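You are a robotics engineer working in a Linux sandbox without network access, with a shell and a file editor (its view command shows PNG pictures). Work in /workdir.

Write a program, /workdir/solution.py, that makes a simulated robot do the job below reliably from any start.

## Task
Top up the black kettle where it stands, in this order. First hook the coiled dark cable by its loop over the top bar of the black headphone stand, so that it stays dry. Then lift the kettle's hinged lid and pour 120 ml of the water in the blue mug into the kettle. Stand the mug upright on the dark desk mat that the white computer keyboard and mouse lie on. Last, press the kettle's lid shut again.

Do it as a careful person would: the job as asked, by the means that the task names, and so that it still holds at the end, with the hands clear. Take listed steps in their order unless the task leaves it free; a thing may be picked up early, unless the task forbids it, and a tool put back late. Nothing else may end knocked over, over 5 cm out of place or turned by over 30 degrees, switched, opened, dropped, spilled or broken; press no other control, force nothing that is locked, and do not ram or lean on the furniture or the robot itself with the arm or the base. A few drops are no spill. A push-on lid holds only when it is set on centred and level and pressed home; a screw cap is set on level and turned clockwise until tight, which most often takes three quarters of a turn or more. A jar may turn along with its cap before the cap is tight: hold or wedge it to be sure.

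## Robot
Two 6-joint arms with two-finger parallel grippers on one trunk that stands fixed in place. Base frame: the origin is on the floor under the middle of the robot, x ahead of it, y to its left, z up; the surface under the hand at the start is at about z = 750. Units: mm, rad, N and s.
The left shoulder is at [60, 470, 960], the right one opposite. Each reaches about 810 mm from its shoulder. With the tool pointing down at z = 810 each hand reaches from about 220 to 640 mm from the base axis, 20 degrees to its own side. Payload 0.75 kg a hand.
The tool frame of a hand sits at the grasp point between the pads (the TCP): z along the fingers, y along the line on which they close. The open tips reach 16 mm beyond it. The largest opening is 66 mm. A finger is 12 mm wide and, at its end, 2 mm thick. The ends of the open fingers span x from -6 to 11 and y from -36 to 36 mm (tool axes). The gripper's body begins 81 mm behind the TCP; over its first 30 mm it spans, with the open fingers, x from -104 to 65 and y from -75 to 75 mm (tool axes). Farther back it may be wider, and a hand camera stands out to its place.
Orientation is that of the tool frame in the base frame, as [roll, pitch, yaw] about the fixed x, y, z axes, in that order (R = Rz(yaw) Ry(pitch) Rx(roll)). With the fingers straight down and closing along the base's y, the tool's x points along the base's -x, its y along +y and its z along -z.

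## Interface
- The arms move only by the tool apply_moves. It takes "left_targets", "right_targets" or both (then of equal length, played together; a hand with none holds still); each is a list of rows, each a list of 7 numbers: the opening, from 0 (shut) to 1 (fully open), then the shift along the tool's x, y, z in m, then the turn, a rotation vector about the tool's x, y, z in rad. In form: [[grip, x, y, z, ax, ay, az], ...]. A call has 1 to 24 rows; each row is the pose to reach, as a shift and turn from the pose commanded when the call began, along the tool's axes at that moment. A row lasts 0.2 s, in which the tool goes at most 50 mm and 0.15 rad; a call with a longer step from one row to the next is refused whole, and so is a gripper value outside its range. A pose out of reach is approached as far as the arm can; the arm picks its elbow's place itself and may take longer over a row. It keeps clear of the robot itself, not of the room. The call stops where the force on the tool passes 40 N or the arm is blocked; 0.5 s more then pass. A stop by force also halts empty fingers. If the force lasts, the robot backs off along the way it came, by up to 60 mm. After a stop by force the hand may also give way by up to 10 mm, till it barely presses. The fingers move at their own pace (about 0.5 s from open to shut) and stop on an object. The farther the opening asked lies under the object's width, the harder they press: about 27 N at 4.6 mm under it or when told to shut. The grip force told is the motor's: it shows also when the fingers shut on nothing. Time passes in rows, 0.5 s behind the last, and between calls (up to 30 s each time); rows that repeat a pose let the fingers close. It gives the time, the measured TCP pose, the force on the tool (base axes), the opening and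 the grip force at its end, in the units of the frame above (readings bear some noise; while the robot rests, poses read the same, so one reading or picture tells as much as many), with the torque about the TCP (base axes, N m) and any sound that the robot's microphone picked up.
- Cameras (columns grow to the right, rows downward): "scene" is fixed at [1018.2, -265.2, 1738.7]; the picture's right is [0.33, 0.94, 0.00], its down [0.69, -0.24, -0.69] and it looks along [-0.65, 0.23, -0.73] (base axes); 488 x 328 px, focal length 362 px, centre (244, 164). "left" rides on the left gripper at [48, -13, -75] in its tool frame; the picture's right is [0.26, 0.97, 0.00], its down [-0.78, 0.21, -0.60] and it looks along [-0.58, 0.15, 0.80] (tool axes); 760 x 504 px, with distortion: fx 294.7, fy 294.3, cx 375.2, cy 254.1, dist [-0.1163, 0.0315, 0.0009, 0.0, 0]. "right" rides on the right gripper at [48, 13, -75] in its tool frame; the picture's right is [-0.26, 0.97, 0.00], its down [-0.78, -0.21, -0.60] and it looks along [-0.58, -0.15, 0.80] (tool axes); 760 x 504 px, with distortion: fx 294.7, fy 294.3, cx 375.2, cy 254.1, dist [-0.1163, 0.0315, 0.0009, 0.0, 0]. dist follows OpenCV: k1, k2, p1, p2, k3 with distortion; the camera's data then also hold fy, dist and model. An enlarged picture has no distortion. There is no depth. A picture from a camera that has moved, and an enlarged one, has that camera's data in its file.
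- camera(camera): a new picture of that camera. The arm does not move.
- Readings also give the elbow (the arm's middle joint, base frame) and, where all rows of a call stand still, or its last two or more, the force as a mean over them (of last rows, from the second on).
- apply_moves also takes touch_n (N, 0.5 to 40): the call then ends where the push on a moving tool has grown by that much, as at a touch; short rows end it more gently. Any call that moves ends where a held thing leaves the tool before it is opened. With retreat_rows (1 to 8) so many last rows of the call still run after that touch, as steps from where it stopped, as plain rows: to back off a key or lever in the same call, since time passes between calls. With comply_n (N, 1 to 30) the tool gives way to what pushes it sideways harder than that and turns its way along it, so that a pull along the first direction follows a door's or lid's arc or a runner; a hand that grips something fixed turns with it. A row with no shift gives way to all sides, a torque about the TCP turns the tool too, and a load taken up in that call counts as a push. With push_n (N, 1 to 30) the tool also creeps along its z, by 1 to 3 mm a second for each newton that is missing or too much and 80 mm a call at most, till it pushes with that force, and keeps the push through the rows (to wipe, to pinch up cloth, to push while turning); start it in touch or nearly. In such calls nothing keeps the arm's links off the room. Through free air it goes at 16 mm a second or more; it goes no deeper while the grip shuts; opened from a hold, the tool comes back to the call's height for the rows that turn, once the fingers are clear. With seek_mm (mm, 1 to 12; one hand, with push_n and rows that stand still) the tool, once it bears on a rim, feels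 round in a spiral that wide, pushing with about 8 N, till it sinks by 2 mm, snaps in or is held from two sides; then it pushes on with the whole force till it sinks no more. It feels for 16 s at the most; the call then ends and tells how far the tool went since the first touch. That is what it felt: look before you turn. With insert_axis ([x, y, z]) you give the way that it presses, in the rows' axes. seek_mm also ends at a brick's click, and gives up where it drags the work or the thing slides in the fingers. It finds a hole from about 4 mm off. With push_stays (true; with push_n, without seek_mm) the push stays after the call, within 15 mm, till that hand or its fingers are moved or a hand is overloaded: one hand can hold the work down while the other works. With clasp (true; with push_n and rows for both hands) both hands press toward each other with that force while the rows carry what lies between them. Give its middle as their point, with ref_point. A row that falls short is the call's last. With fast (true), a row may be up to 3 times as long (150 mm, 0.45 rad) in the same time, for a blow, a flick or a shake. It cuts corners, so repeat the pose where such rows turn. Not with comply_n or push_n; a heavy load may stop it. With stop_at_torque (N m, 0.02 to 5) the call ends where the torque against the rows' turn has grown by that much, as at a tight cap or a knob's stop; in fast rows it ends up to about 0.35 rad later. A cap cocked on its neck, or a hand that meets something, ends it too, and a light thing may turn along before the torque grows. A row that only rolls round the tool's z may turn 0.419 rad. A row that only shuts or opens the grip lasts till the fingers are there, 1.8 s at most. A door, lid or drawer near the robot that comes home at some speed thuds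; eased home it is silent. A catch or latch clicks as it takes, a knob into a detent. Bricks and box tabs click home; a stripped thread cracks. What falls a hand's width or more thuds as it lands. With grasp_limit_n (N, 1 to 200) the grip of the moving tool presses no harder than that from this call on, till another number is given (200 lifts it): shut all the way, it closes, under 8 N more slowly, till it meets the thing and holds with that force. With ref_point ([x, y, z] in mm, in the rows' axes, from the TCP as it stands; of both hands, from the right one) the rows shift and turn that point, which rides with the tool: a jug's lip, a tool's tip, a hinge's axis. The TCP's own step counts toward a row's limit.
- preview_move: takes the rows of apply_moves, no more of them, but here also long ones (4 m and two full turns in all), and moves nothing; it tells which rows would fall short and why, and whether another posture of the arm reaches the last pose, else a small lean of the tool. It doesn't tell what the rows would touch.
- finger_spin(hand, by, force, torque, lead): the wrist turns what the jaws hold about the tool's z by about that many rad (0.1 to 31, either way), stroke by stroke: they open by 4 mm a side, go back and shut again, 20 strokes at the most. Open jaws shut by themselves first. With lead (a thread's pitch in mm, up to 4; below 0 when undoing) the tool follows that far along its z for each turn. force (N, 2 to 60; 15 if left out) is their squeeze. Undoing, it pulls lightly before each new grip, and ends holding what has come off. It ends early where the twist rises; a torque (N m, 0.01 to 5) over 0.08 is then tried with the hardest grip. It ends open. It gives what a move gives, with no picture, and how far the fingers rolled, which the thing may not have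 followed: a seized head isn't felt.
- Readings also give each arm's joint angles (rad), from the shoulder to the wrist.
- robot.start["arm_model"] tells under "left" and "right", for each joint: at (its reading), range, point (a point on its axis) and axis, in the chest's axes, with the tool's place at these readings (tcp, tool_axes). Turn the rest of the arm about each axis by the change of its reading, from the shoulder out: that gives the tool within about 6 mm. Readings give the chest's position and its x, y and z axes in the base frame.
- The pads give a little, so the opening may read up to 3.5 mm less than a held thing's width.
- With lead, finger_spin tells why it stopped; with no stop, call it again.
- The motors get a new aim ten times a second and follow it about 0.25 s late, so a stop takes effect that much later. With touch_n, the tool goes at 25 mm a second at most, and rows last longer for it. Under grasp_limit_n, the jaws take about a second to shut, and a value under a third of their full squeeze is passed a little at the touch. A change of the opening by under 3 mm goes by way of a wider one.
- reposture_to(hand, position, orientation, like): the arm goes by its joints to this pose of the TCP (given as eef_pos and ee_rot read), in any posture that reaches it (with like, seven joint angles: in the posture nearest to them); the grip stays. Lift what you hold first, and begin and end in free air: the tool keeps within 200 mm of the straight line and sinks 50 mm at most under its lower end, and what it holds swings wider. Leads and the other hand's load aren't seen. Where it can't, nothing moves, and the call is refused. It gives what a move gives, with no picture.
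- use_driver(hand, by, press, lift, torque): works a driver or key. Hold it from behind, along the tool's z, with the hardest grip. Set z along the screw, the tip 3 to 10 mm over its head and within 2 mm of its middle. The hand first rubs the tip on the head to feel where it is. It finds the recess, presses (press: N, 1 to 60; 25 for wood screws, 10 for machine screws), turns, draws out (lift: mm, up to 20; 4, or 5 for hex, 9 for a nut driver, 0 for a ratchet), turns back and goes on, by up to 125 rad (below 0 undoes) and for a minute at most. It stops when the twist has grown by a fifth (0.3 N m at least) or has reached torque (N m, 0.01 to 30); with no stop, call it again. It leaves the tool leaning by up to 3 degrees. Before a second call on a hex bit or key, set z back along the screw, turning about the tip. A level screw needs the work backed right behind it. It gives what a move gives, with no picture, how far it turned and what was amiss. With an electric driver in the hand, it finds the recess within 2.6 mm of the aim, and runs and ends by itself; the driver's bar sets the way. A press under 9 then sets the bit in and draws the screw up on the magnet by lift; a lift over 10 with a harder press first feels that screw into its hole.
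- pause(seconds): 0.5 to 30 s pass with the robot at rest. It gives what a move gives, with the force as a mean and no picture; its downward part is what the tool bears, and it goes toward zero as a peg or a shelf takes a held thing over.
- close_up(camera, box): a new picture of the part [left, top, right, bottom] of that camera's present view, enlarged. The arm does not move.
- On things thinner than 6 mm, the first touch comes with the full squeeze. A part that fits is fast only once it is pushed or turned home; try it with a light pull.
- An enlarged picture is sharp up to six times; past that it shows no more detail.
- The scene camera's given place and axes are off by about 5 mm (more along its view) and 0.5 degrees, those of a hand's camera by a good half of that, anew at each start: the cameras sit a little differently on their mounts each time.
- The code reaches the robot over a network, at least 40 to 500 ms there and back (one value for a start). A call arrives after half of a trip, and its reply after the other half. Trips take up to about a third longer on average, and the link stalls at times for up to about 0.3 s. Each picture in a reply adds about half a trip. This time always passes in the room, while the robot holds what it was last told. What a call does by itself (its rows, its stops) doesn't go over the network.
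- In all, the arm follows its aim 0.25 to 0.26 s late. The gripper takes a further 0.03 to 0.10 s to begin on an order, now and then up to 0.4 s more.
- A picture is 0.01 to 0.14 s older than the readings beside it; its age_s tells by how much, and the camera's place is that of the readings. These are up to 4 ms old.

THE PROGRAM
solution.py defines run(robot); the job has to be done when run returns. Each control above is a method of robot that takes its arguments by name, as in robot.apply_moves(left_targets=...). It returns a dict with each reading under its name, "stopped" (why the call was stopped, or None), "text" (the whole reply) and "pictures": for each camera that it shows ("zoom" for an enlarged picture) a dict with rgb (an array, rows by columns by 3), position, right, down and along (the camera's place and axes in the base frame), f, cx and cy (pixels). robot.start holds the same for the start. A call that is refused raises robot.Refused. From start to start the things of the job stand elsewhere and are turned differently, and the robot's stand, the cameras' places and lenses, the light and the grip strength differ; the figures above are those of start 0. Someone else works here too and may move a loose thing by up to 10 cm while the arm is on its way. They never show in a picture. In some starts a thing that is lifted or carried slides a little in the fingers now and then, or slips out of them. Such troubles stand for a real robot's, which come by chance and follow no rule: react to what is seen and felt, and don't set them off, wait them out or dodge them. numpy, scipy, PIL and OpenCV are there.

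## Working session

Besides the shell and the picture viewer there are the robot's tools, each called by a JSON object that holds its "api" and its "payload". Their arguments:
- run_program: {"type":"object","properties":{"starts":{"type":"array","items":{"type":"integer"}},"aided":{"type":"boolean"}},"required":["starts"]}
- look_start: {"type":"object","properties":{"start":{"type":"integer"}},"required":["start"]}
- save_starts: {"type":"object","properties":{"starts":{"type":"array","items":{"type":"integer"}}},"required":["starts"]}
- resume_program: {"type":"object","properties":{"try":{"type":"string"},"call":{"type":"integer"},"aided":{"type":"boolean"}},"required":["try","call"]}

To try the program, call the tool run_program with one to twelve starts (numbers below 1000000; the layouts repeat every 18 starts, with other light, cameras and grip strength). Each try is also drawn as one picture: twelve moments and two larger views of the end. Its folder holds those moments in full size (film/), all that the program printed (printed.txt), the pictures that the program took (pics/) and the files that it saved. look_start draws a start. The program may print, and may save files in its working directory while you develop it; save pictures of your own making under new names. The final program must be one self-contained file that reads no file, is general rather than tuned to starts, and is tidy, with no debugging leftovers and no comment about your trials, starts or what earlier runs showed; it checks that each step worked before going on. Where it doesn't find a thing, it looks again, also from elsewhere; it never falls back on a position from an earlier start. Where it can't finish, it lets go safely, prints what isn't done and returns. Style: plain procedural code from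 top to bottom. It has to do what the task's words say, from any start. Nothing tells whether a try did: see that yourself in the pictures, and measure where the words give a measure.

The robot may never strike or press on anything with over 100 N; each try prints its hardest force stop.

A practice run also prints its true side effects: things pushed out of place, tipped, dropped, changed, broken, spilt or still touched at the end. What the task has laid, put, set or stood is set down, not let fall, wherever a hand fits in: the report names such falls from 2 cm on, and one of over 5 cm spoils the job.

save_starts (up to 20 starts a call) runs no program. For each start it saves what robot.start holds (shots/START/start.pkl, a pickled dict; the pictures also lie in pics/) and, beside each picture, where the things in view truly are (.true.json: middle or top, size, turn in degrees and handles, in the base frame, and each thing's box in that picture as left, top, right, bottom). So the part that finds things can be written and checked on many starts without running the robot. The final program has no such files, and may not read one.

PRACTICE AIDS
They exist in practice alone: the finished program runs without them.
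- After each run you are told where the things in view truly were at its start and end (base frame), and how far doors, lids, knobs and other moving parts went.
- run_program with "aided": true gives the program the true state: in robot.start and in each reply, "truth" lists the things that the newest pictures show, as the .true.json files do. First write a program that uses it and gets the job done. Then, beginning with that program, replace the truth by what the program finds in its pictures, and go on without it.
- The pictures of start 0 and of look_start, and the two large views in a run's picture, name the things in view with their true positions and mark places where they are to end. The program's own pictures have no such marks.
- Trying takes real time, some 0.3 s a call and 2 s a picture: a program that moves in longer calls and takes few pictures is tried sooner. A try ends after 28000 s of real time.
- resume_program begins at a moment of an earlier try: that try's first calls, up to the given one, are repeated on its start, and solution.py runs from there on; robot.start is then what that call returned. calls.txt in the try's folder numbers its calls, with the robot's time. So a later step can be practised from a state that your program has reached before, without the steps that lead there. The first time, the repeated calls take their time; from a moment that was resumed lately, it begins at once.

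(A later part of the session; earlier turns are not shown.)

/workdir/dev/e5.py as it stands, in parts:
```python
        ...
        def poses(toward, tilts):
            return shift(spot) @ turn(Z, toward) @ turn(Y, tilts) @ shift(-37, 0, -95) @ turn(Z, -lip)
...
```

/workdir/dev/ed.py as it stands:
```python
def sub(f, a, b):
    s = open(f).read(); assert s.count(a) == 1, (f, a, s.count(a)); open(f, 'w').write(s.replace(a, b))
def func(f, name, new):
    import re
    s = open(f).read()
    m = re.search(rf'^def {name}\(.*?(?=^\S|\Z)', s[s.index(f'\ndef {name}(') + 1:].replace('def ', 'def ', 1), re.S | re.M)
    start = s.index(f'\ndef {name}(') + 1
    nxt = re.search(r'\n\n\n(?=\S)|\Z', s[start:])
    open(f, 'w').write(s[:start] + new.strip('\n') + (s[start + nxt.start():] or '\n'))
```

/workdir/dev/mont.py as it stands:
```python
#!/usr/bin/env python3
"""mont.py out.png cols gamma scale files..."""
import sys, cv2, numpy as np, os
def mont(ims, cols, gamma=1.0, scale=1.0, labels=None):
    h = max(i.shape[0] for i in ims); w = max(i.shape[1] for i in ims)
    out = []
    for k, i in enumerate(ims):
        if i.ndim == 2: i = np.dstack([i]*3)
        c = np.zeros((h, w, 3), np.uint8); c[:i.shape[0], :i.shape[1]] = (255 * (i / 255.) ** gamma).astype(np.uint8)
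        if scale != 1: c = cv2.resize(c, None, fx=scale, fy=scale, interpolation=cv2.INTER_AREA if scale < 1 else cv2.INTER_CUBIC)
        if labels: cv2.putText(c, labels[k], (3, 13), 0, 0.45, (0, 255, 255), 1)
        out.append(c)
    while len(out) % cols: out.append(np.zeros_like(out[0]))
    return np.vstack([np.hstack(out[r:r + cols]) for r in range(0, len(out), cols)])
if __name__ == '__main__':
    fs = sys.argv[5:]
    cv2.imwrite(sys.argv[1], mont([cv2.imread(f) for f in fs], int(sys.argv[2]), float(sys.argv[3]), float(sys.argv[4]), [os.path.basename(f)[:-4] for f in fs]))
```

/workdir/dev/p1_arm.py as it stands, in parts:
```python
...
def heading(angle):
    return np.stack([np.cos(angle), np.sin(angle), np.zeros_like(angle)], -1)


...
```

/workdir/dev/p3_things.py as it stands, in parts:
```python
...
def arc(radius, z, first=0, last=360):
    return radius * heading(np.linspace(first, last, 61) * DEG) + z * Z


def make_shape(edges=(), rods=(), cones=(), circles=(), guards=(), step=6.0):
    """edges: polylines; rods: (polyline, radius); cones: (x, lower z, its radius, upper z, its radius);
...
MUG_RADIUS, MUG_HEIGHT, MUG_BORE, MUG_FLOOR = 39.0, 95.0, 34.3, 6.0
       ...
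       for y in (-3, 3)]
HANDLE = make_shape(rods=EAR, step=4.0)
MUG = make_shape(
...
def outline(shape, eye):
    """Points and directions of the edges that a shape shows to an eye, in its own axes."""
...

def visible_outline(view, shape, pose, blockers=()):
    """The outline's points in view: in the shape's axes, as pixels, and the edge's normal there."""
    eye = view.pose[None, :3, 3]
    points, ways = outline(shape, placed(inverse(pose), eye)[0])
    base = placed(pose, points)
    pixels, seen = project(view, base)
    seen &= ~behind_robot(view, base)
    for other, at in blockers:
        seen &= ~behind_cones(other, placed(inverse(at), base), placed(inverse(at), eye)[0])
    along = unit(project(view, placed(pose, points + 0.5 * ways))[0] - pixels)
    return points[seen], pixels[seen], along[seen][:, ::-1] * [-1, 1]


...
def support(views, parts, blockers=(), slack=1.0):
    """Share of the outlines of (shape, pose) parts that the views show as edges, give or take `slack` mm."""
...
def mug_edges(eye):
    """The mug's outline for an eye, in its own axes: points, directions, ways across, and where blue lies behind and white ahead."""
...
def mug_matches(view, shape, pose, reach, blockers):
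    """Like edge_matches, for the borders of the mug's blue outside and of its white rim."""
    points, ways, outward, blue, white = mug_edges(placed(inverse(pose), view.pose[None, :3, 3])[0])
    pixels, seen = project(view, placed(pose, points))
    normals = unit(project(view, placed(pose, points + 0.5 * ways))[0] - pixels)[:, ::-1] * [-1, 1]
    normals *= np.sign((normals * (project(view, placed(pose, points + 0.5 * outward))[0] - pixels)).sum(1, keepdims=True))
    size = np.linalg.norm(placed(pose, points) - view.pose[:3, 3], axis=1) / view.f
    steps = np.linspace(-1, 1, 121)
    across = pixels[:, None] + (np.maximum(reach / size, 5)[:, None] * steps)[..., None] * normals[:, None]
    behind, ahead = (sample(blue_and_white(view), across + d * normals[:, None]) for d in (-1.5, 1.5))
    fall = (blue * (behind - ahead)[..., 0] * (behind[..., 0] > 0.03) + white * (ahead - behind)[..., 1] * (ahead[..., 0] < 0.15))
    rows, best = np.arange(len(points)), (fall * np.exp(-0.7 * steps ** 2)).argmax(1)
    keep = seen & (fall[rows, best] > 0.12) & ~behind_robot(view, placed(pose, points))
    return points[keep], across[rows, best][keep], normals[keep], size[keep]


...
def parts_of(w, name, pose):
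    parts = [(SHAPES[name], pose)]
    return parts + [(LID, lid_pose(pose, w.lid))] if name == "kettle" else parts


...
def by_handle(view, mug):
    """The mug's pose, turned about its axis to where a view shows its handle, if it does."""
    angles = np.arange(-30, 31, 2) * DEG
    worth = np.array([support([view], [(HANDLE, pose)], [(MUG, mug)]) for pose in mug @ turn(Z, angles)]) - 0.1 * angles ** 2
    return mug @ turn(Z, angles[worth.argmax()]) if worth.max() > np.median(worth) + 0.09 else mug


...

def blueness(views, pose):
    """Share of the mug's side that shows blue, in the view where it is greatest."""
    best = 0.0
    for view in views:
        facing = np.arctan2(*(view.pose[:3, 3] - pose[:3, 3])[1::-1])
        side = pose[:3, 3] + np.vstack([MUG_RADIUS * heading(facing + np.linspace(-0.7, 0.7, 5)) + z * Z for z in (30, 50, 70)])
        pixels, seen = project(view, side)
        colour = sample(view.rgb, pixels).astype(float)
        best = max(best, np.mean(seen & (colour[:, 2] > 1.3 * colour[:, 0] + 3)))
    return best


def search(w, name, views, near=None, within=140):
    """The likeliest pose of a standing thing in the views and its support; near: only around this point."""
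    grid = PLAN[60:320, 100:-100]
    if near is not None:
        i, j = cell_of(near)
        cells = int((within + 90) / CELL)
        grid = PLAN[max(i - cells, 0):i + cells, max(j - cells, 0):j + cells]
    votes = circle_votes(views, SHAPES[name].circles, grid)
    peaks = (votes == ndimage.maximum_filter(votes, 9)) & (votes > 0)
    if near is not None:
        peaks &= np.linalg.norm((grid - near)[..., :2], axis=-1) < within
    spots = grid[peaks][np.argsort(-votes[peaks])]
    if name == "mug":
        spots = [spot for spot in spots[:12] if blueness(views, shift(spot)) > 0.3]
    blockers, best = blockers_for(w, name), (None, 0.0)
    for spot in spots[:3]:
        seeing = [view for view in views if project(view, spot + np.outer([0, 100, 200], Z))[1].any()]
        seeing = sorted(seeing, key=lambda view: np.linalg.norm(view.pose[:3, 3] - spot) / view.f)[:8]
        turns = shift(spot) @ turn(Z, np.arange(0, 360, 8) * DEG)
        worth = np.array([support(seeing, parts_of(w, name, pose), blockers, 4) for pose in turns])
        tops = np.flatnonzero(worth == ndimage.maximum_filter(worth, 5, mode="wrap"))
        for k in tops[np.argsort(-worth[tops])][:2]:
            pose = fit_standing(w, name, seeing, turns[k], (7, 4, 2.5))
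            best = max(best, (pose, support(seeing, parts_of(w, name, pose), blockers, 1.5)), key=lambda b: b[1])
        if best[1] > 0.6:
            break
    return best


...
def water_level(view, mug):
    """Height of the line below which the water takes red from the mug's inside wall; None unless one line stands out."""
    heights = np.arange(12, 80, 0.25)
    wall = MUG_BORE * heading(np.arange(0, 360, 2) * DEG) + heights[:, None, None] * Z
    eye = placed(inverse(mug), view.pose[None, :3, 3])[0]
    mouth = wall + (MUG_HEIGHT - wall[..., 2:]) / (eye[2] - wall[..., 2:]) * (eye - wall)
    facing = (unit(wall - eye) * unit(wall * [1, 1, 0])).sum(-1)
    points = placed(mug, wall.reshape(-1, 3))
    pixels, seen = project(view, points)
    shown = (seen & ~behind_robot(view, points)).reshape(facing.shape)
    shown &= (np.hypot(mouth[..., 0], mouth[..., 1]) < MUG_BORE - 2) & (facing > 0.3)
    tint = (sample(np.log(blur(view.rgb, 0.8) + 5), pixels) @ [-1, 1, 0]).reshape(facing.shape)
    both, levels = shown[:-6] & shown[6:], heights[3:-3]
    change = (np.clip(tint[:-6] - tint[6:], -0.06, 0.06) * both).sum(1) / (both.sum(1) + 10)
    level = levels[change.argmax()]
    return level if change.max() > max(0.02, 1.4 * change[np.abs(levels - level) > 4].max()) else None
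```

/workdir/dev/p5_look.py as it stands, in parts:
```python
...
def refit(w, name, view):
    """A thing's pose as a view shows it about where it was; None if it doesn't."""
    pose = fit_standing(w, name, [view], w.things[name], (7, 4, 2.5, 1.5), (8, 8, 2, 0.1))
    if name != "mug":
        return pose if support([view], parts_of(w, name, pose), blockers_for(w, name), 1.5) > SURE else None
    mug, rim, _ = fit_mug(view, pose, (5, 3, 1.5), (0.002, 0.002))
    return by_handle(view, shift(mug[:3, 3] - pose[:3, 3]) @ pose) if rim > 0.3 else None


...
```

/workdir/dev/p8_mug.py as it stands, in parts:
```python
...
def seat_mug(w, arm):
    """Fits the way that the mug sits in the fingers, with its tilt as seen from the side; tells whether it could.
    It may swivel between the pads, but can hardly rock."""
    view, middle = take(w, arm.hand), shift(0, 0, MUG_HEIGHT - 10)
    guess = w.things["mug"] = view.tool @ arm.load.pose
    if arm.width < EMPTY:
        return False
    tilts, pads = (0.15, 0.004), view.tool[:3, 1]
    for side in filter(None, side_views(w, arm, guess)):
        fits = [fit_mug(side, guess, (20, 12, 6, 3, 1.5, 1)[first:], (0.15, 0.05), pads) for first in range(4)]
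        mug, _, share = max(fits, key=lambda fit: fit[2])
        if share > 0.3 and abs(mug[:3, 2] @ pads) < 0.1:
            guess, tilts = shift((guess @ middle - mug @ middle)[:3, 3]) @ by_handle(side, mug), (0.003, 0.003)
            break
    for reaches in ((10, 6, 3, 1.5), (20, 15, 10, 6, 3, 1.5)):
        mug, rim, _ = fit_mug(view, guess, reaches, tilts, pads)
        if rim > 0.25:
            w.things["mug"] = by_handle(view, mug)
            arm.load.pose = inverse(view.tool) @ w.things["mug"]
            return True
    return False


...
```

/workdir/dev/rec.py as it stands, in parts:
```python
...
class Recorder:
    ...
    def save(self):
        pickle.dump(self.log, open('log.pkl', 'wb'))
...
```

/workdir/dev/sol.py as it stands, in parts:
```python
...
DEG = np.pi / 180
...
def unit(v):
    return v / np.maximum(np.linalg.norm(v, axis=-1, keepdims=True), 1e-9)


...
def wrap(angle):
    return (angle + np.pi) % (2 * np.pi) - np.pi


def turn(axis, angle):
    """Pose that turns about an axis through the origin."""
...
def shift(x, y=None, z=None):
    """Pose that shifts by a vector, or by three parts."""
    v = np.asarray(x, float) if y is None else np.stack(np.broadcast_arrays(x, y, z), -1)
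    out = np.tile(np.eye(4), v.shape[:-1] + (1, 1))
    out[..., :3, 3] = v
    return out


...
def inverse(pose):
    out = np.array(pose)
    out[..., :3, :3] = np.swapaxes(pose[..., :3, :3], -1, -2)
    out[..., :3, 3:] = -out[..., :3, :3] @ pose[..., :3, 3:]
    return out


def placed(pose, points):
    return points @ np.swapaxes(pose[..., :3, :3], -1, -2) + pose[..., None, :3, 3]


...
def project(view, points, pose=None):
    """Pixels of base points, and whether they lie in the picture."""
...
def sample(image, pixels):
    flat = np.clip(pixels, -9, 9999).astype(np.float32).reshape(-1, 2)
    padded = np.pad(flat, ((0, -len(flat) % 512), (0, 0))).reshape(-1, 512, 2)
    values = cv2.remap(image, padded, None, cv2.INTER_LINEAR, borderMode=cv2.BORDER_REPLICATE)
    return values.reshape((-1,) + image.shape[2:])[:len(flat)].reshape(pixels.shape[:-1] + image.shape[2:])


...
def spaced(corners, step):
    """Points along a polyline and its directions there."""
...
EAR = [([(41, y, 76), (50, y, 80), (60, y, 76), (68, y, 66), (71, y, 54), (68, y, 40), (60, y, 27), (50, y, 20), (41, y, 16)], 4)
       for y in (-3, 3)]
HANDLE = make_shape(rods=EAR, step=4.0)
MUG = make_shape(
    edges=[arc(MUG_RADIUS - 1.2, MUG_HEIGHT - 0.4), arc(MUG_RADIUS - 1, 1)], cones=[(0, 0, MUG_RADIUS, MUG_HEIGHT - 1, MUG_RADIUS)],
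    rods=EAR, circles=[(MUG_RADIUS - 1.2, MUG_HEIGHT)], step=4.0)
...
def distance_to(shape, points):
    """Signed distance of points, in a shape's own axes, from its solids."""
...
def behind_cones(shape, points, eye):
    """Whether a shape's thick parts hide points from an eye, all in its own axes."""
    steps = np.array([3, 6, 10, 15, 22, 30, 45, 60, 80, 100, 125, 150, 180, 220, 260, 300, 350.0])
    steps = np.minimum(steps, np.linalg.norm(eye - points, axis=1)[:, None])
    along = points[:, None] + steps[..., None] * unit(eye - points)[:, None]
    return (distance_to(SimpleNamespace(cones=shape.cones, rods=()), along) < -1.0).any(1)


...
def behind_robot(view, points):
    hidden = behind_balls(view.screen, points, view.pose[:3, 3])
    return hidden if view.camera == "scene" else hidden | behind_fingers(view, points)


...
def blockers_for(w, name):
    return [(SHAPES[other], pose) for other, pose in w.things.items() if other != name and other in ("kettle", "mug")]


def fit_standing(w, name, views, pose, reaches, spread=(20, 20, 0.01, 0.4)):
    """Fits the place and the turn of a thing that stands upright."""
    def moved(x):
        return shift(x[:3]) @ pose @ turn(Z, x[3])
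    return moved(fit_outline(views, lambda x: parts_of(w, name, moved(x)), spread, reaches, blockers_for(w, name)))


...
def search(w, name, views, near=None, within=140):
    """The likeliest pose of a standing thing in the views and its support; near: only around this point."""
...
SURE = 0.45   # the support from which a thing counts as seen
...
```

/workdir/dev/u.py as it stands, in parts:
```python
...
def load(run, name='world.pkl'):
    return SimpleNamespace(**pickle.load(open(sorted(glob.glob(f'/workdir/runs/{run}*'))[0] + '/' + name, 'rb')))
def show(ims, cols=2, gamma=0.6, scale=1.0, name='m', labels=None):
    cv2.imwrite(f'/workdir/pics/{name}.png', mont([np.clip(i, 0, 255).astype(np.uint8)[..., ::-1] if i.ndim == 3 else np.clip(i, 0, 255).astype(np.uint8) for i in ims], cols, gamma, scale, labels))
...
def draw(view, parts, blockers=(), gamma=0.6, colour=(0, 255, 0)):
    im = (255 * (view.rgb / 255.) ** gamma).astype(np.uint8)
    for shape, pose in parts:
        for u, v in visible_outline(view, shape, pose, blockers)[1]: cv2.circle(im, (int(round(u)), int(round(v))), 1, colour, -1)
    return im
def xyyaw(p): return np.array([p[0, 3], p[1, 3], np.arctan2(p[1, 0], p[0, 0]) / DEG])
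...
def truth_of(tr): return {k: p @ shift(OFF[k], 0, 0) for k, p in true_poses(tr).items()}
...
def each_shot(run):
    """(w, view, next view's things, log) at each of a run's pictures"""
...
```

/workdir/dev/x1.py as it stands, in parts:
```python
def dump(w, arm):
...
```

```bash
cd /workdir/dev; cat e6.py | head -80; cat rec.py; cat t77.py | head -40
```

```text
def traced(name, show=None):
    f = globals()[name]
    def g(*a, **k):
        t0 = time.process_time(); r = f(*a, **k)
        print('  ' * 2, f'[{len(ROBOT.log) - 1}] {name}', *[x for x in a if isinstance(x, (str, float, int))], *[x.hand for x in a if hasattr(x, 'hand')], '->', show(r, *a, **k) if show else r, f'({time.process_time() - t0:.1f}s)')
        return r
    globals()[name] = g
def tr(name):
    t = truth_pose(ROBOT, name)
    return t and {k: t[k] for k in ('centre', 'top', 'yaw', 'tilt', 'now') if k in t}
def sup(w, name, view): return round(support([view], parts_of(w, name, w.things[name]), blockers_for(w, name), 1.5), 2)
def trace_all():
    traced('confirm', lambda r, w, name, view: (r, sup(w, name, view), xyyaw(w.things[name]), round(w.things[name][2, 3], 1), tr(name)))
    traced('search', lambda r, w, name, *a: (r[0] is not None and xyyaw(r[0]), round(r[1], 2), tr(name)))
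    traced('refit', lambda r, w, name, view: (view.camera, r is not None, r is not None and np.round([support([view], parts_of(w, name, r), blockers_for(w, name), 1.5), *gap(r, w.things[name])], 2)))
    traced('calibrate'); traced('find_mat', lambda r, w: r and (r.edge, r.inward, r.ends))
    traced('travel'); traced('watch', lambda r, *a, **k: r is not None)
    traced('glide', lambda r, w, arm, poses, *a, **k: (r, 'off', tool_now(arm)[:3, 3] - np.reshape(poses, (-1, 4, 4))[-1][:3, 3], 'F', ROBOT.last.get(arm.hand + '_force'), 'w', arm.width))
    traced('grip'); traced('hanging_support'); traced('gauge'); traced('water_level')
    traced('fit_mug', lambda r, view, *a: (view.camera, round(view.f), round(tilt_of(r[0]) / DEG, 1), np.array(r[1:])))
    traced('seat_cable', lambda r, arm, view: (r, round(support([view], [(CABLE, view.tool @ arm.load.pose)], (), 1.5), 2), arm.load.pose[:3, 3], arm.load.pose[:3, 2], tr('cable')))
    traced('seat_mug', lambda r, w, arm: (r, round(tilt_of(w.things['mug']) / DEG, 1), placed(arm.load.pose, np.array([[0, 0, 95.]]))[0].round(), arm.load.pose[:3, 2], 'w', arm.width, 'bend', round((arm.motors[2] - arm.crank) / DEG), 'F', round(np.linalg.norm(ROBOT.last[arm.hand + '_force'])), tr('mug')))
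    traced('fit_kettle', lambda r, w, view: (r, sup(w, 'kettle', view), xyyaw(w.things['kettle']), round(w.lid / DEG, 1), tr('lid')))
    traced('pourings', lambda r, *a: (round(r[0].max(), 2), r[1][r[0].argmax()] / [DEG, DEG, 1])); traced('settings', lambda r, *a: (round(r[0].max(), 2), xyyaw(r[1][r[0].argmax()]))); traced('swings', lambda r, *a: (round(r[0], 2), r[1] is not None and r[1] / DEG))
    traced('plan_cable', lambda r, *a: r is not None and r[:3, 2])
    traced('over_kettle', lambda r, *a: r is not None)
    for name in ('take_mug', 'pour', 'set_mug'):
        def after(f, name=name):
            def g(w, *a):
                r = f(w, *a); checkpoint(w, name); return r
            return g
        globals()[name] = after(globals()[name])
    traced('play', lambda r, w, arm, path, **k: (r, ROBOT.log[-1][2]['time'] - ROBOT.log[-2][2]['time'], len(path))) if 0 else None
    traced('sweep_to_keep', lambda r, *a: round(r.max() / DEG, 1))
    f = globals()['take']
    def keep(w, *a):
        v = f(w, *a); v.call = len(ROBOT.log) - 1; SHOTS.append(v); v.things = dict(w.things); v.lid = w.lid
        v.loads = {h: arm.load and (arm.load.name, arm.load.pose) for h, arm in w.arms.items()}
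        return v
    globals()['take'] = keep
SHOTS = []
def run(robot):
    global ROBOT
    robot = ROBOT = Recorder(robot)
    trace_all()
    sys.stdout = open('trace.txt', 'w', buffering=1)
    w = restore(robot, RESUME) if RESUME else make_world(robot)
    try:
        for step in STEPS:
            print('==', step); globals()[step](w)
            if step != 'survey': checkpoint(w, step)
    except Exception:
        traceback.print_exc(file=sys.stdout); checkpoint(w, 'fail')
    finally:
        robot.save(); sys.stdout.close(); sys.stdout = sys.__stdout__
        print(''.join(l for l in open('trace.txt') if l.startswith(('poured', 'Runtime', 'Refused')) or 'Error' in l))
        for v in SHOTS: v.cache = {}
        pickle.dump([v for v in SHOTS if not any(v is u for u in w.views)], open('shots.pkl', 'wb'))


# ======================= development only
import pickle, time, sys, traceback
np.set_printoptions(suppress=True, linewidth=200, precision=2)
class Recorder:
    def __init__(self, robot):
        self.robot, self.start, self.Refused, self.log = robot, robot.start, robot.Refused, []
        self.truth = {}
        self.keep('start', {}, robot.start)
    def keep(self, name, kw, r):
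        self.last = {**self.__dict__.get('last', {}), **r}
        for t in r.get('truth', []): self.truth[t['name'] + (' top' if 'top' in t else '')] = t
        self.log.append((name, kw, {k: v for k, v in r.items() if k not in ('pictures', 'scene', 'left', 'right', 'zoom')},
                         {c: {k: v for k, v in p.items() if k != 'rgb'} for c, p in r.get('pictures', {}).items()}))
    def __getattr__(self, name):
        def call(**kw):
            r = getattr(self.robot, name)(**kw)
            self.keep(name, kw, r)
            if r.get('stopped'): print('  STOP call', len(self.log) - 1, r['stopped'])
            for line in r['text'].split('\n'):
                if 'sound' in line or 'hear' in line: print('  SOUND call', len(self.log) - 1, line)
            return r
        return call
    def save(self):
        pickle.dump(self.log, open('log.pkl', 'wb'))
def dump_world(w, name):
    d = {k: v for k, v in vars(w).items() if k != 'robot'}
    for v in w.views: v.cache = {}
    pickle.dump(d, open(name, 'wb'))
def truth_pose(robot, name):
    key = {'cable': 'coiled cable', 'stand': 'headphone stand top', 'lid': 'kettle lid'}.get(name, name)
    t = robot.truth.get(key)
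    return {k: v for k, v in t.items() if k in ('centre', 'top', 'yaw', 'tilt', 'now', 'foot_top_z', 'pivot') or k not in ('name', 'size', 'box', 'handles', 'moves', 'axis', 'shut_open')} if t else None
def status(w, arm, label, *names):
    r = w.robot.last; h = arm.hand
    print(f'[{len(w.robot.log) - 1}]', label, 't', r.get('time'), 'tcp', tool_now(arm)[:3, 3], 'F', r.get(h + '_force'), 'T', r.get(h + '_wrist_torque'), 'w', arm.width, r.get(h + '_finger_force'), *[truth_pose(w.robot, n) for n in names])
def checkpoint(w, name):
    print('CHECKPOINT', name, 'call', len(w.robot.log) - 1)
    w.truth = w.robot.truth
    dump_world(w, name + '.pkl')
def restore(robot, path):
    w = SimpleNamespace(**pickle.load(open(path, 'rb'))); w.robot = robot
    robot.truth.update({k: v for k, v in w.truth.items() if k not in robot.truth})
    return w
def xyyaw(p): return np.array([p[0, 3], p[1, 3], np.arctan2(p[1, 0], p[0, 0]) / DEG])
from u import *
import re
for run in sys.argv[1:]:
    d = run_dir(run); L = pickle.load(open(d + '/log.pkl', 'rb'))
    seats = {}
    for l in open(d + '/trace.txt'):
        m = re.search(r'\[(\d+)\] seat_mug (\w+) -> \((\w+), np.float64\(([\d.]+)\), array\(\[(.*?)\]\), array\(\[(.*?)\]\)', l)
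        if m: seats[int(m.group(1))] = (m.group(2), float(m.group(4)), np.array(m.group(5).split(','), float), np.array(m.group(6).split(','), float))
    print(run, end=': ')
    last = {}
    for i, (name, kw, r, pics) in enumerate(L):
        for h in ('left', 'right'):
            wd = r.get(h + '_width')
            if wd is None: continue
            if i > 70 and 1 < wd < 9 and abs(wd - last.get(h, 0)) > 0.25: print(f"[{i} {h[0]} t{r['time']:.0f} w{wd}{' F' + str(r[h + '_finger_force']) if last.get(h, 0) > 9 else ''}{' fast' if kw.get('fast') else ''}]", end=' ')
            if abs(wd - last.get(h, 0)) > 0.25: last[h] = wd
        if i in seats: print(f"({seats[i][1]:.0f}° z{seats[i][2][2]:.0f} l{np.degrees(np.arcsin(seats[i][3][0])):.0f})", end=' ')
    print('\n')
```

```bash
cd /workdir/dev; cat > t93.py <<'E'
# collects views of the standing mug, with its true pose
from u import *
out = []; rng = np.random.default_rng(0)
for d in sorted(glob.glob('/workdir/runs/02[3-6]*') + glob.glob('/workdir/runs/03[015]*')):
    run = os.path.basename(d); got = []
    try:
        for w, v, nxt, L in each_shot(run):
            t = [t for t in L[v.call][2].get('truth', []) if t['name'] == 'mug']
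            if not t or any(l and l[0] == 'mug' for l in v.loads.values()) or t[0].get('tilt', 0) > 1 or t[0]['centre'][2] > 802: continue
            true = truth_of({'mug': t[0]})['mug']; true[2, 3] = t[0]['centre'][2] - 47.5
            px, ok = project(v, true[:3, 3] + 95 * Z)
            if ok and not behind_robot(v, (true[:3, 3] + 95 * Z)[None])[0] and np.linalg.norm(v.pose[:3, 3] - true[:3, 3]) < (2000 if v.camera == 'scene' else 500):
                v.cache = {}; got.append((run, v, true, dict(w.things), w.lid))
    except Exception as e: print(run, 'error', e)
    pick = rng.permutation(len(got))[:6 if not run.startswith('031') else 16]
    out += [got[k] for k in sorted(pick)]
print(len(out), sum(v.camera == 'scene' for _, v, *_ in out))
pickle.dump(out, open('/workdir/dev/mugviews.pkl', 'wb'))
E
time python t93.py; ls -la mugviews.pkl
```

```text
328 68
-rw-r--r-- 1 agent agent 332946775 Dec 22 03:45 mugviews.pkl
real	0m9.510s
user	0m5.489s
sys	0m2.772s
```

```bash
cd /workdir/dev; cat > t94.py <<'E'
from u import *
import sol
D = pickle.load(open('mugviews.pkl', 'rb'))
def handle_blue(views, poses, blockers):
    points = HANDLE.tubes[:, :3][HANDLE.tubes[:, 0] > 46]
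    total, count = 0, 0
    for view in views:
        base = placed(poses, points).reshape(-1, 3)
        pixels, seen = project(view, base)
        seen &= ~behind_robot(view, base)
        for shape, at in [(MUG, poses[0]), *blockers]:
            seen &= ~behind_cones(shape, placed(inverse(at), base), placed(inverse(at), view.pose[None, :3, 3])[0])
        yield view, pixels.reshape(len(poses), -1, 2), seen.reshape(len(poses), -1)
if __name__ == '__main__':
    res = []; rng = np.random.default_rng(1)
    for k, (run, v, true, things, lid) in enumerate(D):
        w = SimpleNamespace(things=things, lid=lid)
        pose, share = search(w, 'mug', [v], true[:3, 3] + rng.uniform(-50, 50, 3) * [1, 1, 0])
        e = (np.hypot(*(pose - true)[:2, 3]), abs(wrap((xyyaw(pose) - xyyaw(true))[2] * DEG)) / DEG) if pose is not None else (np.nan, np.nan)
        res.append((k, v.camera == 'scene', share, *e)); v.cache = {}
    res = np.array(res); np.save('t94.npy', res)
    for sc in (0, 1):
        r = res[res[:, 1] == sc]; ok = r[:, 2] > SURE
        print('scene' if sc else 'hand', len(r), 'none', np.isnan(r[:, 3]).sum(), 'sure', ok.sum(), 'sure&wrong place', (ok & (r[:, 3] > 12)).sum(), 'sure&wrong handle', (ok & (r[:, 4] > 15)).sum(), 'unsure but right', (~ok & (r[:, 3] < 12)).sum())
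E
time python t94.py
```

```text
Traceback (most recent call last):
  File "/workdir/dev/t94.py", line 18, in <module>
    pose, share = search(w, 'mug', [v], true[:3, 3] + rng.uniform(-50, 50, 3) * [1, 1, 0])
                  ~~~~~~^^^^^^^^^^^^^^^^^^^^^^^^^^^^^^^^^^^^^^^^^^^^^^^^^^^^^^^^^^^^^^^^^^
  File "/workdir/dev/sol.py", line 895, in search
    pose = fit_standing(w, name, seeing, turns[k], (7, 4, 2.5))
  File "/workdir/dev/sol.py", line 817, in fit_standing
    return moved(fit_outline(views, lambda x: parts_of(w, name, moved(x)), spread, reaches, blockers_for(w, name)))
                 ~~~~~~~~~~~^^^^^^^^^^^^^^^^^^^^^^^^^^^^^^^^^^^^^^^^^^^^^^^^^^^^^^^^^^^^^^^^^^^^^^^^^^^^^^^^^^^^^^
  File "/workdir/dev/sol.py", line 800, in fit_outline
    x = least_squares(errors, x, spread, reach / 8, 3)
  File "/workdir/dev/sol.py", line 86, in least_squares
    e = errors(x)
  File "/workdir/dev/sol.py", line 798, in errors
    return np.concatenate([((project(view, placed(parts[k][1], points))[0] - pixels) * normals).sum(1) * size / 2
           ~~~~~~~~~~~~~~^^^^^^^^^^^^^^^^^^^^^^^^^^^^^^^^^^^^^^^^^^^^^^^^^^^^^^^^^^^^^^^^^^^^^^^^^^^^^^^^^^^^^^^^
ValueError: need at least one array to concatenate

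real	0m50.425s
user	0m48.767s
sys	0m1.776s
```

```bash
cd /workdir/dev; cat > t95.py <<'E'
from u import *
D = pickle.load(open('mugviews.pkl', 'rb'))
def shown(view, points, blockers):
    pixels, seen = project(view, points)
    seen &= ~behind_robot(view, points)
    for other, at in blockers:
        seen &= ~behind_cones(other, placed(inverse(at), points), placed(inverse(at), view.pose[None, :3, 3])[0])
    return pixels, seen
def over_body(mug, points, eye):
    """whether the line of sight through points meets the mug's body before or behind"""
    p, e = placed(inverse(mug), points), placed(inverse(mug), eye[None])[0]
    along = p[:, None] + np.arange(-120, 121, 6.0)[:, None] * unit(e - p)[:, None]
    return (distance_to(SimpleNamespace(cones=MUG.cones, rods=()), along) < 3).any(1)
def blue_handle(views, poses, blockers):
    ear = spaced(np.array(EAR[0][0][1:-1]) * [1, 0, 1], 4)[0]
    points = placed(poses, ear).reshape(-1, 3)
    total, count = 0, 0
    for view in views:
        pixels, seen = shown(view, points, blockers)
        seen &= ~over_body(poses[0], points, view.pose[:3, 3])
        colour = sample(view.rgb, pixels).astype(float) + 6
        blue = np.clip(np.log(colour[:, 2] / colour[:, 0]) * 4 + 0.2, -1, 1)
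        total, count = total + (blue * seen).reshape(len(poses), -1).sum(1), count + seen.reshape(len(poses), -1).sum(1)
    return total / (count + 8), count
if __name__ == '__main__':
    res = []; bad = []
    for k, (run, v, true, things, lid) in enumerate(D):
        w = SimpleNamespace(things=things, lid=lid); bl = blockers_for(w, 'mug')
        pose = fit_standing(w, 'mug', [v], true, (7, 4, 2.5))
        ang = np.arange(0, 360, 4) * DEG
        poses = shift(pose[:3, 3]) @ true @ shift(-true[:3, :3].T @ true[:3, 3] * 0) @ turn(Z, ang); poses[:, :3, 3] = pose[:3, 3]
        worth, count = blue_handle([v], poses, bl)
        e = abs(wrap(ang[worth.argmax()])) / DEG
        res.append((k, v.camera == 'scene', worth.max(), e, count[0], worth[0]))
        if e > 15: bad.append(k)
        v.cache = {}
    res = np.array(res)
    for sc in (0, 1):
        r = res[res[:, 1] == sc]
        for lo, hi in ((-1, 0.1), (0.1, 0.25), (0.25, 0.4), (0.4, 1)):
            s = r[(r[:, 2] > lo) & (r[:, 2] <= hi)]
            print('scene' if sc else 'hand', lo, hi, len(s), 'wrong', (s[:, 3] > 15).sum(), 'median', len(s) and np.median(s[:, 3]))
    print(res[res[:, 3] > 15])
    bad = [k for k in bad if res[k, 2] > 0.1][:12]
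    show([cv2.resize(draw(D[k][1], [(HANDLE, D[k][2])], gamma=1), (570, 378)) for k in bad], 3, 0.6, 0.85, labels=[str(k) for k in bad])
E
time python t95.py
```

```text
hand -1 0.1 33 wrong 11 median 0.0
hand 0.1 0.25 11 wrong 1 median 3.9999999999999547
hand 0.25 0.4 18 wrong 0 median 3.9999999999999547
hand 0.4 1 198 wrong 0 median 3.9999999999999547
scene -1 0.1 21 wrong 0 median 0.0
scene 0.1 0.25 2 wrong 2 median 62.0
scene 0.25 0.4 3 wrong 2 median 15.999999999999996
scene 0.4 1 42 wrong 0 median 3.9999999999999547
[[  7.      0.      0.111  16.      0.      0.   ]
 [ 11.      1.      0.38   16.     20.     -0.332]
 [ 16.      0.      0.076  20.      0.      0.   ]
 [ 35.      0.      0.    176.     11.     -0.127]
 [ 36.      0.      0.    176.     11.     -0.337]
 [ 79.      0.      0.008  40.      0.      0.   ]
 [ 84.      0.      0.026  20.      0.      0.   ]
 [ 85.      0.      0.017  52.      0.      0.   ]
 [ 90.      1.      0.368 116.      0.      0.   ]
 [143.      0.      0.066  20.      0.      0.   ]
 [154.      1.      0.155  16.     20.     -0.215]
 [190.      1.      0.228 108.     20.     -0.406]
 [226.      0.      0.078  32.      0.      0.   ]
 [241.      0.      0.057  20.      0.      0.   ]
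 [252.      0.      0.028  72.      0.      0.   ]
 [312.      0.      0.081  28.      0.      0.   ]]
real	0m24.176s
user	0m21.848s
sys	0m2.491s
```

View /workdir/pics/m.png

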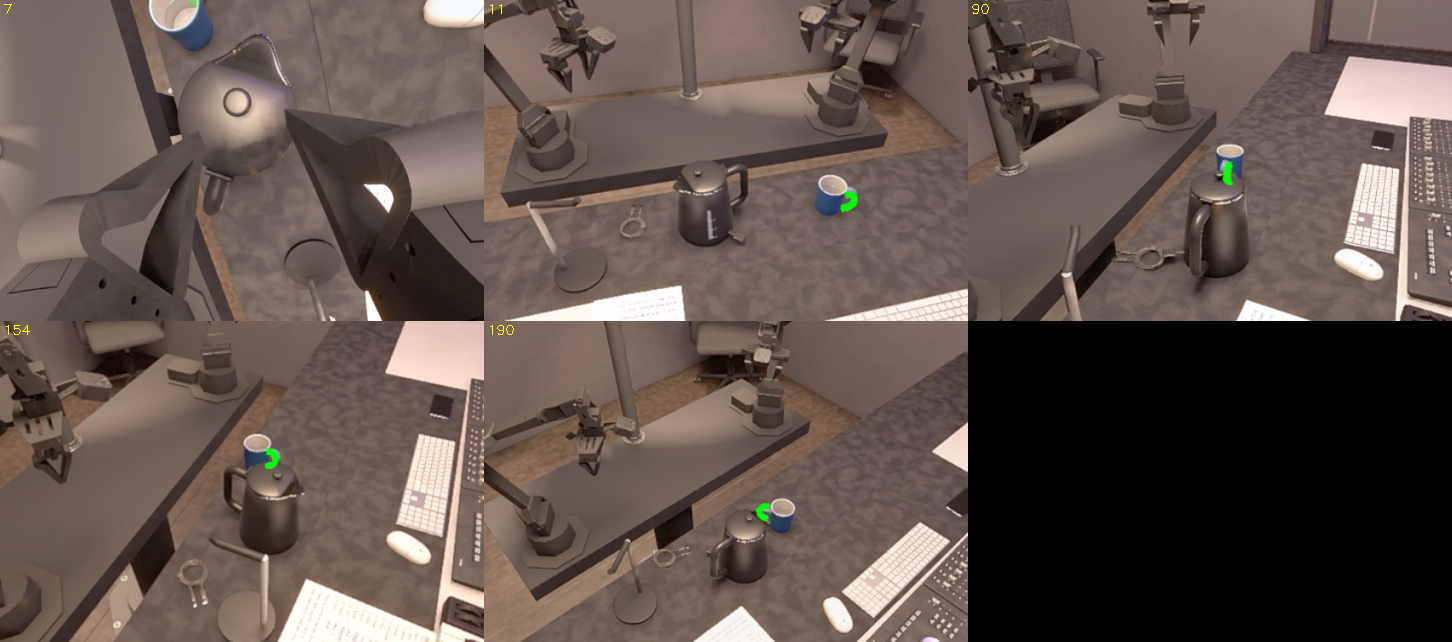

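```bash
cd /workdir/dev; mkdir -p old4; cp p[0-9]_*.py old4/; cat ed.py; grep -n "by_handle\|HANDLE\|blueness" p[0-9]_*.py; cat > /tmp/e1.py <<'E'
from ed import *
func('p3_things.py', 'visible_outline', '''def in_sight(view, points, blockers=()):
    """Pixels of base points, and whether neither the robot nor the (shape, pose) blockers hide them."""
    pixels, seen = project(view, points)
    seen &= ~behind_robot(view, points)
    for shape, pose in blockers:
        seen &= ~behind_cones(shape, placed(inverse(pose), points), eye_in(pose, view))
    return pixels, seen


def eye_in(pose, view):
    return (inverse(pose) @ view.pose)[:3, 3]


def visible_outline(view, shape, pose, blockers=()):
    """The outline's points in view: in the shape's axes, as pixels, and the edge's normal there."""
    points, ways = outline(shape, eye_in(pose, view))
    pixels, seen = in_sight(view, placed(pose, points), blockers)
    along = unit(project(view, placed(pose, points + 0.5 * ways))[0] - pixels)
    return points[seen], pixels[seen], along[seen][:, ::-1] * [-1, 1]
''')
func('p3_things.py', 'by_handle', '''def by_handle(views, mug, stiffness, blockers=()):
    """The mug's pose, turned about its axis to where its handle shows blue beside it, or else to where it would be hidden.
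    stiffness: the cost of turning it by a radian."""
    angles = np.arange(-180, 180, 3) * DEG
    points = placed(turn(Z, angles), HANDLE).reshape(-1, 3)
    total, count = 0, 8
    for view in views:
        pixels, seen = in_sight(view, placed(mug, points), blockers)
        sight = points[:, None] + np.arange(-120, 121, 6.0)[:, None] * unit(eye_in(mug, view) - points)[:, None]
        seen &= distance_to(SimpleNamespace(cones=MUG.cones, rods=()), sight).min(1) > 3
        colour = np.log(sample(view.rgb, pixels) + 6.0)
        total = total + (np.clip(4 * (colour[:, 2] - colour[:, 0]) + 0.2, -1, 1) * seen).reshape(len(angles), -1).sum(1)
        count = count + seen.reshape(len(angles), -1).sum(1)
    worth = ndimage.gaussian_filter1d(total / count, 1.5, mode="wrap") - stiffness * angles ** 2
    return mug @ turn(Z, angles[worth.argmax()])
''')
sub('p3_things.py', 'HANDLE = make_shape(rods=EAR, step=4.0)', 'HANDLE = spaced(np.array(EAR[0][0][1:-1]) * [1, 0, 1], 4)[0]')
func('p3_things.py', 'blueness', '''def looks_like_mug(views, spot):
    """Whether a view shows a blue side or a white mouth where a mug at this spot would have them."""
    for view in views:
        facing = np.arctan2(*(view.pose[:3, 3] - spot)[1::-1])
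        side = np.vstack([MUG_RADIUS * heading(facing + np.linspace(-0.7, 0.7, 5)) + z * Z for z in (30, 50, 70)])
        pixels, seen = project(view, spot + np.vstack([side, arc(22, MUG_HEIGHT)[:-1:4]]))
        colour = sample(view.rgb, pixels).astype(float)
        blue, white = seen & (colour[:, 2] > 1.3 * colour[:, 0] + 3), seen & (colour.mean(1) > 1.5 * np.median(view.rgb))
        if blue[:len(side)].mean() > 0.3 or white[len(side):].mean() > 0.7:
            return True
    return False
''')
sub('p3_things.py', '''        spots = [spot for spot in spots[:12] if blueness(views, shift(spot)) > 0.3]
''', '''        spots = [spot for spot in spots[:12] if looks_like_mug(views, spot)]
''')
sub('p3_things.py', '''        turns = shift(spot) @ turn(Z, np.arange(0, 360, 8) * DEG)
        worth = np.array([support(seeing, parts_of(w, name, pose), blockers, 4) for pose in turns])
        tops = np.flatnonzero(worth == ndimage.maximum_filter(worth, 5, mode="wrap"))
        for k in tops[np.argsort(-worth[tops])][:2]:
            pose = fit_standing(w, name, seeing, turns[k], (7, 4, 2.5))
''', '''        for pose in likely_turns(w, name, seeing, spot) if seeing else ():
            pose = fit_standing(w, name, seeing, pose, (7, 4, 2.5))
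''')
sub('p3_things.py', '''def search(w, name, views, near=None, within=140):''', '''def likely_turns(w, name, views, spot):
    """The few poses of a thing at a spot that agree best with the views."""
    if name == "mug":
        return [by_handle(views, fit_standing(w, name, views, shift(spot), (7, 4)), 0, blockers_for(w, name))]
    turns = shift(spot) @ turn(Z, np.arange(0, 360, 8) * DEG)
    worth = np.array([support(views, parts_of(w, name, pose), blockers_for(w, name), 4) for pose in turns])
    tops = np.flatnonzero(worth == ndimage.maximum_filter(worth, 5, mode="wrap"))
    return turns[tops[np.argsort(-worth[tops])][:2]]


def search(w, name, views, near=None, within=140):''')
sub('p3_things.py', "mug_edges(placed(inverse(pose), view.pose[None, :3, 3])[0])", "mug_edges(eye_in(pose, view))")
sub('p3_things.py', '''    eye = placed(inverse(mug), view.pose[None, :3, 3])[0]
''', '''    eye = eye_in(mug, view)
''')
sub('p3_things.py', '''    points = placed(mug, wall.reshape(-1, 3))
    pixels, seen = project(view, points)
    shown = (seen & ~behind_robot(view, points)).reshape(facing.shape)
    shown &= (np.hypot''', '''    pixels, seen = in_sight(view, placed(mug, wall.reshape(-1, 3)))
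    shown = seen.reshape(facing.shape) & (np.hypot''')
sub('p3_things.py', '''    pixels, seen = project(view, placed(pose, points))
    normals = unit(''', '''    pixels, seen = in_sight(view, placed(pose, points))
    normals = unit(''')
sub('p3_things.py', " & (fall[rows, best] > 0.12) & ~behind_robot(view, placed(pose, points))", " & (fall[rows, best] > 0.12)")
sub('p5_look.py', "by_handle(view, shift(mug[:3, 3] - pose[:3, 3]) @ pose) if", "by_handle([view], shift(mug[:3, 3] - pose[:3, 3]) @ pose, 0.1, blockers_for(w, name)) if")
sub('p8_mug.py', "by_handle(side, mug)", "by_handle([side], mug, 1.0)")
sub('p8_mug.py', "by_handle(view, mug)", "by_handle([view], mug, 1.0)")
E
python /tmp/e1.py 2>&1 || PYTHONPATH=$PYTHONPATH:. python /tmp/e1.py; cat build.sh; sed -n 1,100p p1_arm.py
```

```text
def sub(f, a, b):
    s = open(f).read(); assert s.count(a) == 1, (f, a, s.count(a)); open(f, 'w').write(s.replace(a, b))
def func(f, name, new):
    import re
    s = open(f).read()
    m = re.search(rf'^def {name}\(.*?(?=^\S|\Z)', s[s.index(f'\ndef {name}(') + 1:].replace('def ', 'def ', 1), re.S | re.M)
    start = s.index(f'\ndef {name}(') + 1
    nxt = re.search(r'\n\n\n(?=\S)|\Z', s[start:])
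    open(f, 'w').write(s[:start] + new.strip('\n') + (s[start + nxt.start():] or '\n'))
p3_things.py:40:HANDLE = make_shape(rods=EAR, step=4.0)
p3_things.py:300:def by_handle(view, mug):
p3_things.py:303:    worth = np.array([support([view], [(HANDLE, pose)], [(MUG, mug)]) for pose in mug @ turn(Z, angles)]) - 0.1 * angles ** 2
p3_things.py:329:def blueness(views, pose):
p3_things.py:354:        spots = [spot for spot in spots[:12] if blueness(views, shift(spot)) > 0.3]
p5_look.py:59:    return by_handle(view, shift(mug[:3, 3] - pose[:3, 3]) @ pose) if rim > 0.3 else None
p8_mug.py:180:            guess, tilts = shift((guess @ middle - mug @ middle)[:3, 3]) @ by_handle(side, mug), (0.003, 0.003)
p8_mug.py:185:            w.things["mug"] = by_handle(view, mug)
Traceback (most recent call last):
  File "/tmp/e1.py", line 1, in <module>
    from ed import *
ModuleNotFoundError: No module named 'ed'
#!/bin/bash
# build.sh [experiment.py] : solution.py = parts (+ recorder + experiment)
cd /workdir/dev
cat p[0-9]_*.py > sol.py
if [ -n "$1" ]; then cat sol.py rec.py "$1" > ../solution.py; else cp sol.py ../solution.py; fi
python3 -m py_compile ../solution.py && wc -l ../solution.py
"""Hook the cable on the stand, open the kettle, pour 120 ml, stand the mug on the mat, shut the lid.

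The arms are first calibrated against the scene camera on the pattern of the desk. The things are
found by fitting their outlines to the pictures, and every move is planned clear of them.
Units: mm, rad, ml. Poses are 4 x 4 matrices; most functions take whole arrays of them.
"""
from itertools import product
from types import SimpleNamespace

import cv2
import numpy as np
from scipy import ndimage
from scipy.spatial.transform import Rotation

HANDS = ("left", "right")
X, Y, Z = np.eye(3)
DEG = np.pi / 180
DESK = 750.0


# ---------------------------------------------------------------- geometry

def unit(v):
    return v / np.maximum(np.linalg.norm(v, axis=-1, keepdims=True), 1e-9)


def heading(angle):
    return np.stack([np.cos(angle), np.sin(angle), np.zeros_like(angle)], -1)


def wrap(angle):
    return (angle + np.pi) % (2 * np.pi) - np.pi


def turn(axis, angle):
    """Pose that turns about an axis through the origin."""
    k = np.cross(np.eye(3), np.asarray(axis)[..., None, :])
    angle = np.asarray(angle, float)[..., None, None]
    rotation = np.eye(3) + np.sin(angle) * k + (1 - np.cos(angle)) * (k @ k)
    out = np.zeros(rotation.shape[:-2] + (4, 4))
    out[..., :3, :3], out[..., 3, 3] = rotation, 1
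    return out


def shift(x, y=None, z=None):
    """Pose that shifts by a vector, or by three parts."""
    v = np.asarray(x, float) if y is None else np.stack(np.broadcast_arrays(x, y, z), -1)
    out = np.tile(np.eye(4), v.shape[:-1] + (1, 1))
    out[..., :3, 3] = v
    return out


def twist(x):
    """Pose from a rotation vector and a shift."""
    return shift(x[3:]) @ turn(unit(x[:3]), np.linalg.norm(x[:3]))


def inverse(pose):
    out = np.array(pose)
    out[..., :3, :3] = np.swapaxes(pose[..., :3, :3], -1, -2)
    out[..., :3, 3:] = -out[..., :3, :3] @ pose[..., :3, 3:]
    return out


def placed(pose, points):
    return points @ np.swapaxes(pose[..., :3, :3], -1, -2) + pose[..., None, :3, 3]


def gap(a, b):
    """Distance and angle between poses."""
    cosine = ((a[..., :3, :3] * b[..., :3, :3]).sum((-1, -2)) - 1) / 2
    return np.linalg.norm(a[..., :3, 3] - b[..., :3, 3], axis=-1), np.arccos(np.clip(cosine, -1, 1))


def between(a, b, count):
    """Poses along the straight way from a to b."""
    s = np.linspace(0, 1, count)
    spin = Rotation.from_matrix(a[:3, :3].T @ b[:3, :3]).as_rotvec()
    return shift(np.outer(s, b[:3, 3] - a[:3, 3])) @ a @ turn(unit(spin), s * np.linalg.norm(spin))


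def least_squares(errors, start, spread, outlier, rounds=5):
    """Robust Gauss-Newton fit that keeps the unknowns within about `spread` of zero."""
    x, spread = np.array(start, float), np.asarray(spread, float)
    for _ in range(rounds):
        e = errors(x)
        slope = np.column_stack([errors(x + 1e-3 * step) - e for step in np.diag(spread)]) * 1e3
        weighted = slope.T / (1 + (e / outlier) ** 2)
        x -= spread * np.linalg.solve(weighted @ slope + np.eye(len(x)), weighted @ e + x / spread)
    return x


# ---------------------------------------------------------------- arms

JOINTS = [0, 1, 3, 4, 5, 6]
PLAY = np.array([0.22, 0.95, 0.45, 0.18, 0.2, 0.32]) * DEG   # half the lag that friction leaves in a joint
DROOP = np.array([0, 0.2, 0.09, 0.7, 0.5, 0]) * DEG          # sag for each N m of the arm's own weight
FULL_OPEN, EMPTY = 66.0, 2.5                                 # the fingers' widest opening, and less than any hold
```

```bash
cd /workdir/dev; ./build.sh; cat > t94.py <<'E'
from u import *
import sol
D = [d for d in pickle.load(open('mugviews.pkl', 'rb')) if d[1].camera != 'scene' or d[1].f > 600]
part = int(sys.argv[1])
res = []; rng = np.random.default_rng(1)
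for k, (run, v, true, things, lid) in list(enumerate(D))[part::2]:
    w = SimpleNamespace(things=things, lid=lid)
    pose, share = search(w, 'mug', [v], true[:3, 3] + rng.uniform(-50, 50, 3) * [1, 1, 0])
    e = (np.hypot(*(pose - true)[:2, 3]), abs(wrap((xyyaw(pose) - xyyaw(true))[2] * DEG)) / DEG) if pose is not None else (np.nan, np.nan)
    res.append((k, v.camera == 'scene', share, *e, np.linalg.norm((v.pose - true)[:3, 3]))); v.cache = {}
np.save(f't94_{part}.npy', np.array(res))
E
cat > t94b.py <<'E'
from u import *
res = np.vstack([np.load(f't94_{p}.npy') for p in (0, 1)])
for sc in (0, 1):
    r = res[res[:, 1] == sc]; ok = r[:, 2] > SURE
    print('scene' if sc else 'hand', len(r), 'none', np.isnan(r[:, 3]).sum(), 'sure', ok.sum(), 'sure&wrong place', (ok & (r[:, 3] > 12)).sum(), 'sure&wrong handle', (ok & (r[:, 4] > 15)).sum(), 'unsure but right', (~ok & (r[:, 3] < 12)).sum())
bad = res[~((res[:, 2] > SURE) & (res[:, 3] < 12) & (res[:, 4] < 15))]
print(bad[np.argsort(bad[:, 0])])
E
time (python t94.py 0 & python t94.py 1; wait); python t94b.py
```

```text
1997 ../solution.py
hand 260 none 1 sure 250 sure&wrong place 3 sure&wrong handle 16 unsure but right 7
scene 35 none 1 sure 27 sure&wrong place 0 sure&wrong handle 6 unsure but right 7
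[[  11.       0.       0.554    3.434   15.917  431.831]
 [  14.       0.       0.06    27.086  141.231  427.274]
 [  20.       0.       0.617    3.958   31.741  448.371]
 [  28.       0.       0.619   14.733    2.098  265.463]
 [  29.       0.       0.623   14.285    1.685  265.362]
 [  41.       1.       0.373    4.515   99.28  1288.23 ]
 [  59.       0.       0.429    4.728    9.114  264.932]
 [  65.       0.       0.374   11.41   142.21   440.955]
 [  74.       0.       0.574    2.144  103.64   431.788]
 [  86.       0.       0.432    2.744   12.571  435.876]
 [  88.       0.       0.445    3.161   11.444  482.932]
 [  89.       0.       0.601    4.842  178.992  490.502]
 [  92.       1.       0.405    1.837   45.067 1232.791]
 [  93.       1.       0.414    2.032   46.722 1232.791]
 [  94.       1.       0.41     2.03    45.673 1232.791]
 [  95.       1.       0.401    1.927   39.716 1232.791]
 [ 110.       0.       0.648    2.93    33.447  464.481]
 [ 128.       0.       0.437    7.071    0.18   478.289]
 [ 146.       0.       0.53    12.643    1.256  270.848]
 [ 162.       0.       0.588    9.315   22.313  244.573]
 [ 170.       0.       0.468    6.111   57.235  404.854]
 [ 188.       0.       0.544    3.6     25.465  248.591]
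 [ 192.       0.       0.371    4.968    0.389  485.598]
 [ 198.       0.       0.413    9.112   27.046  468.746]
 [ 200.       0.       0.556    7.488   89.369  232.924]
 [ 202.       0.       0.553    7.467   91.859  232.887]
 [ 206.       0.       0.566    8.064   55.128  252.161]
 [ 207.       0.       0.55     8.548   17.782  252.253]
 [ 211.       1.       0.352    3.347  177.268 1623.004]
 [ 212.       1.       0.407    3.542  178.442 1623.004]
 [ 213.       0.       0.558    3.346   15.505  472.477]
 [ 218.       1.       0.606    3.437  173.029 1623.004]
 [ 219.       1.       0.606    3.454  172.323 1623.004]
 [ 221.       1.       0.612    3.373  178.537 1623.004]
 [ 223.       1.       0.614    3.379  179.08  1623.004]
 [ 224.       0.       0.616    2.69    54.351  397.478]
 [ 225.       1.       0.614    3.522  179.474 1623.004]
 [ 226.       1.       0.61     3.523  179.095 1623.004]
 [ 261.       0.       0.294   71.808  112.769  253.444]
 [ 262.       0.       0.         nan      nan  253.5  ]
 [ 266.       1.       0.         nan      nan 1380.658]
 [ 277.       0.       0.63     0.936   31.585  191.979]
 [ 284.       0.       0.645    4.262   17.482  192.804]]
real	0m25.513s
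user	0m46.704s
sys	0m2.650s
```

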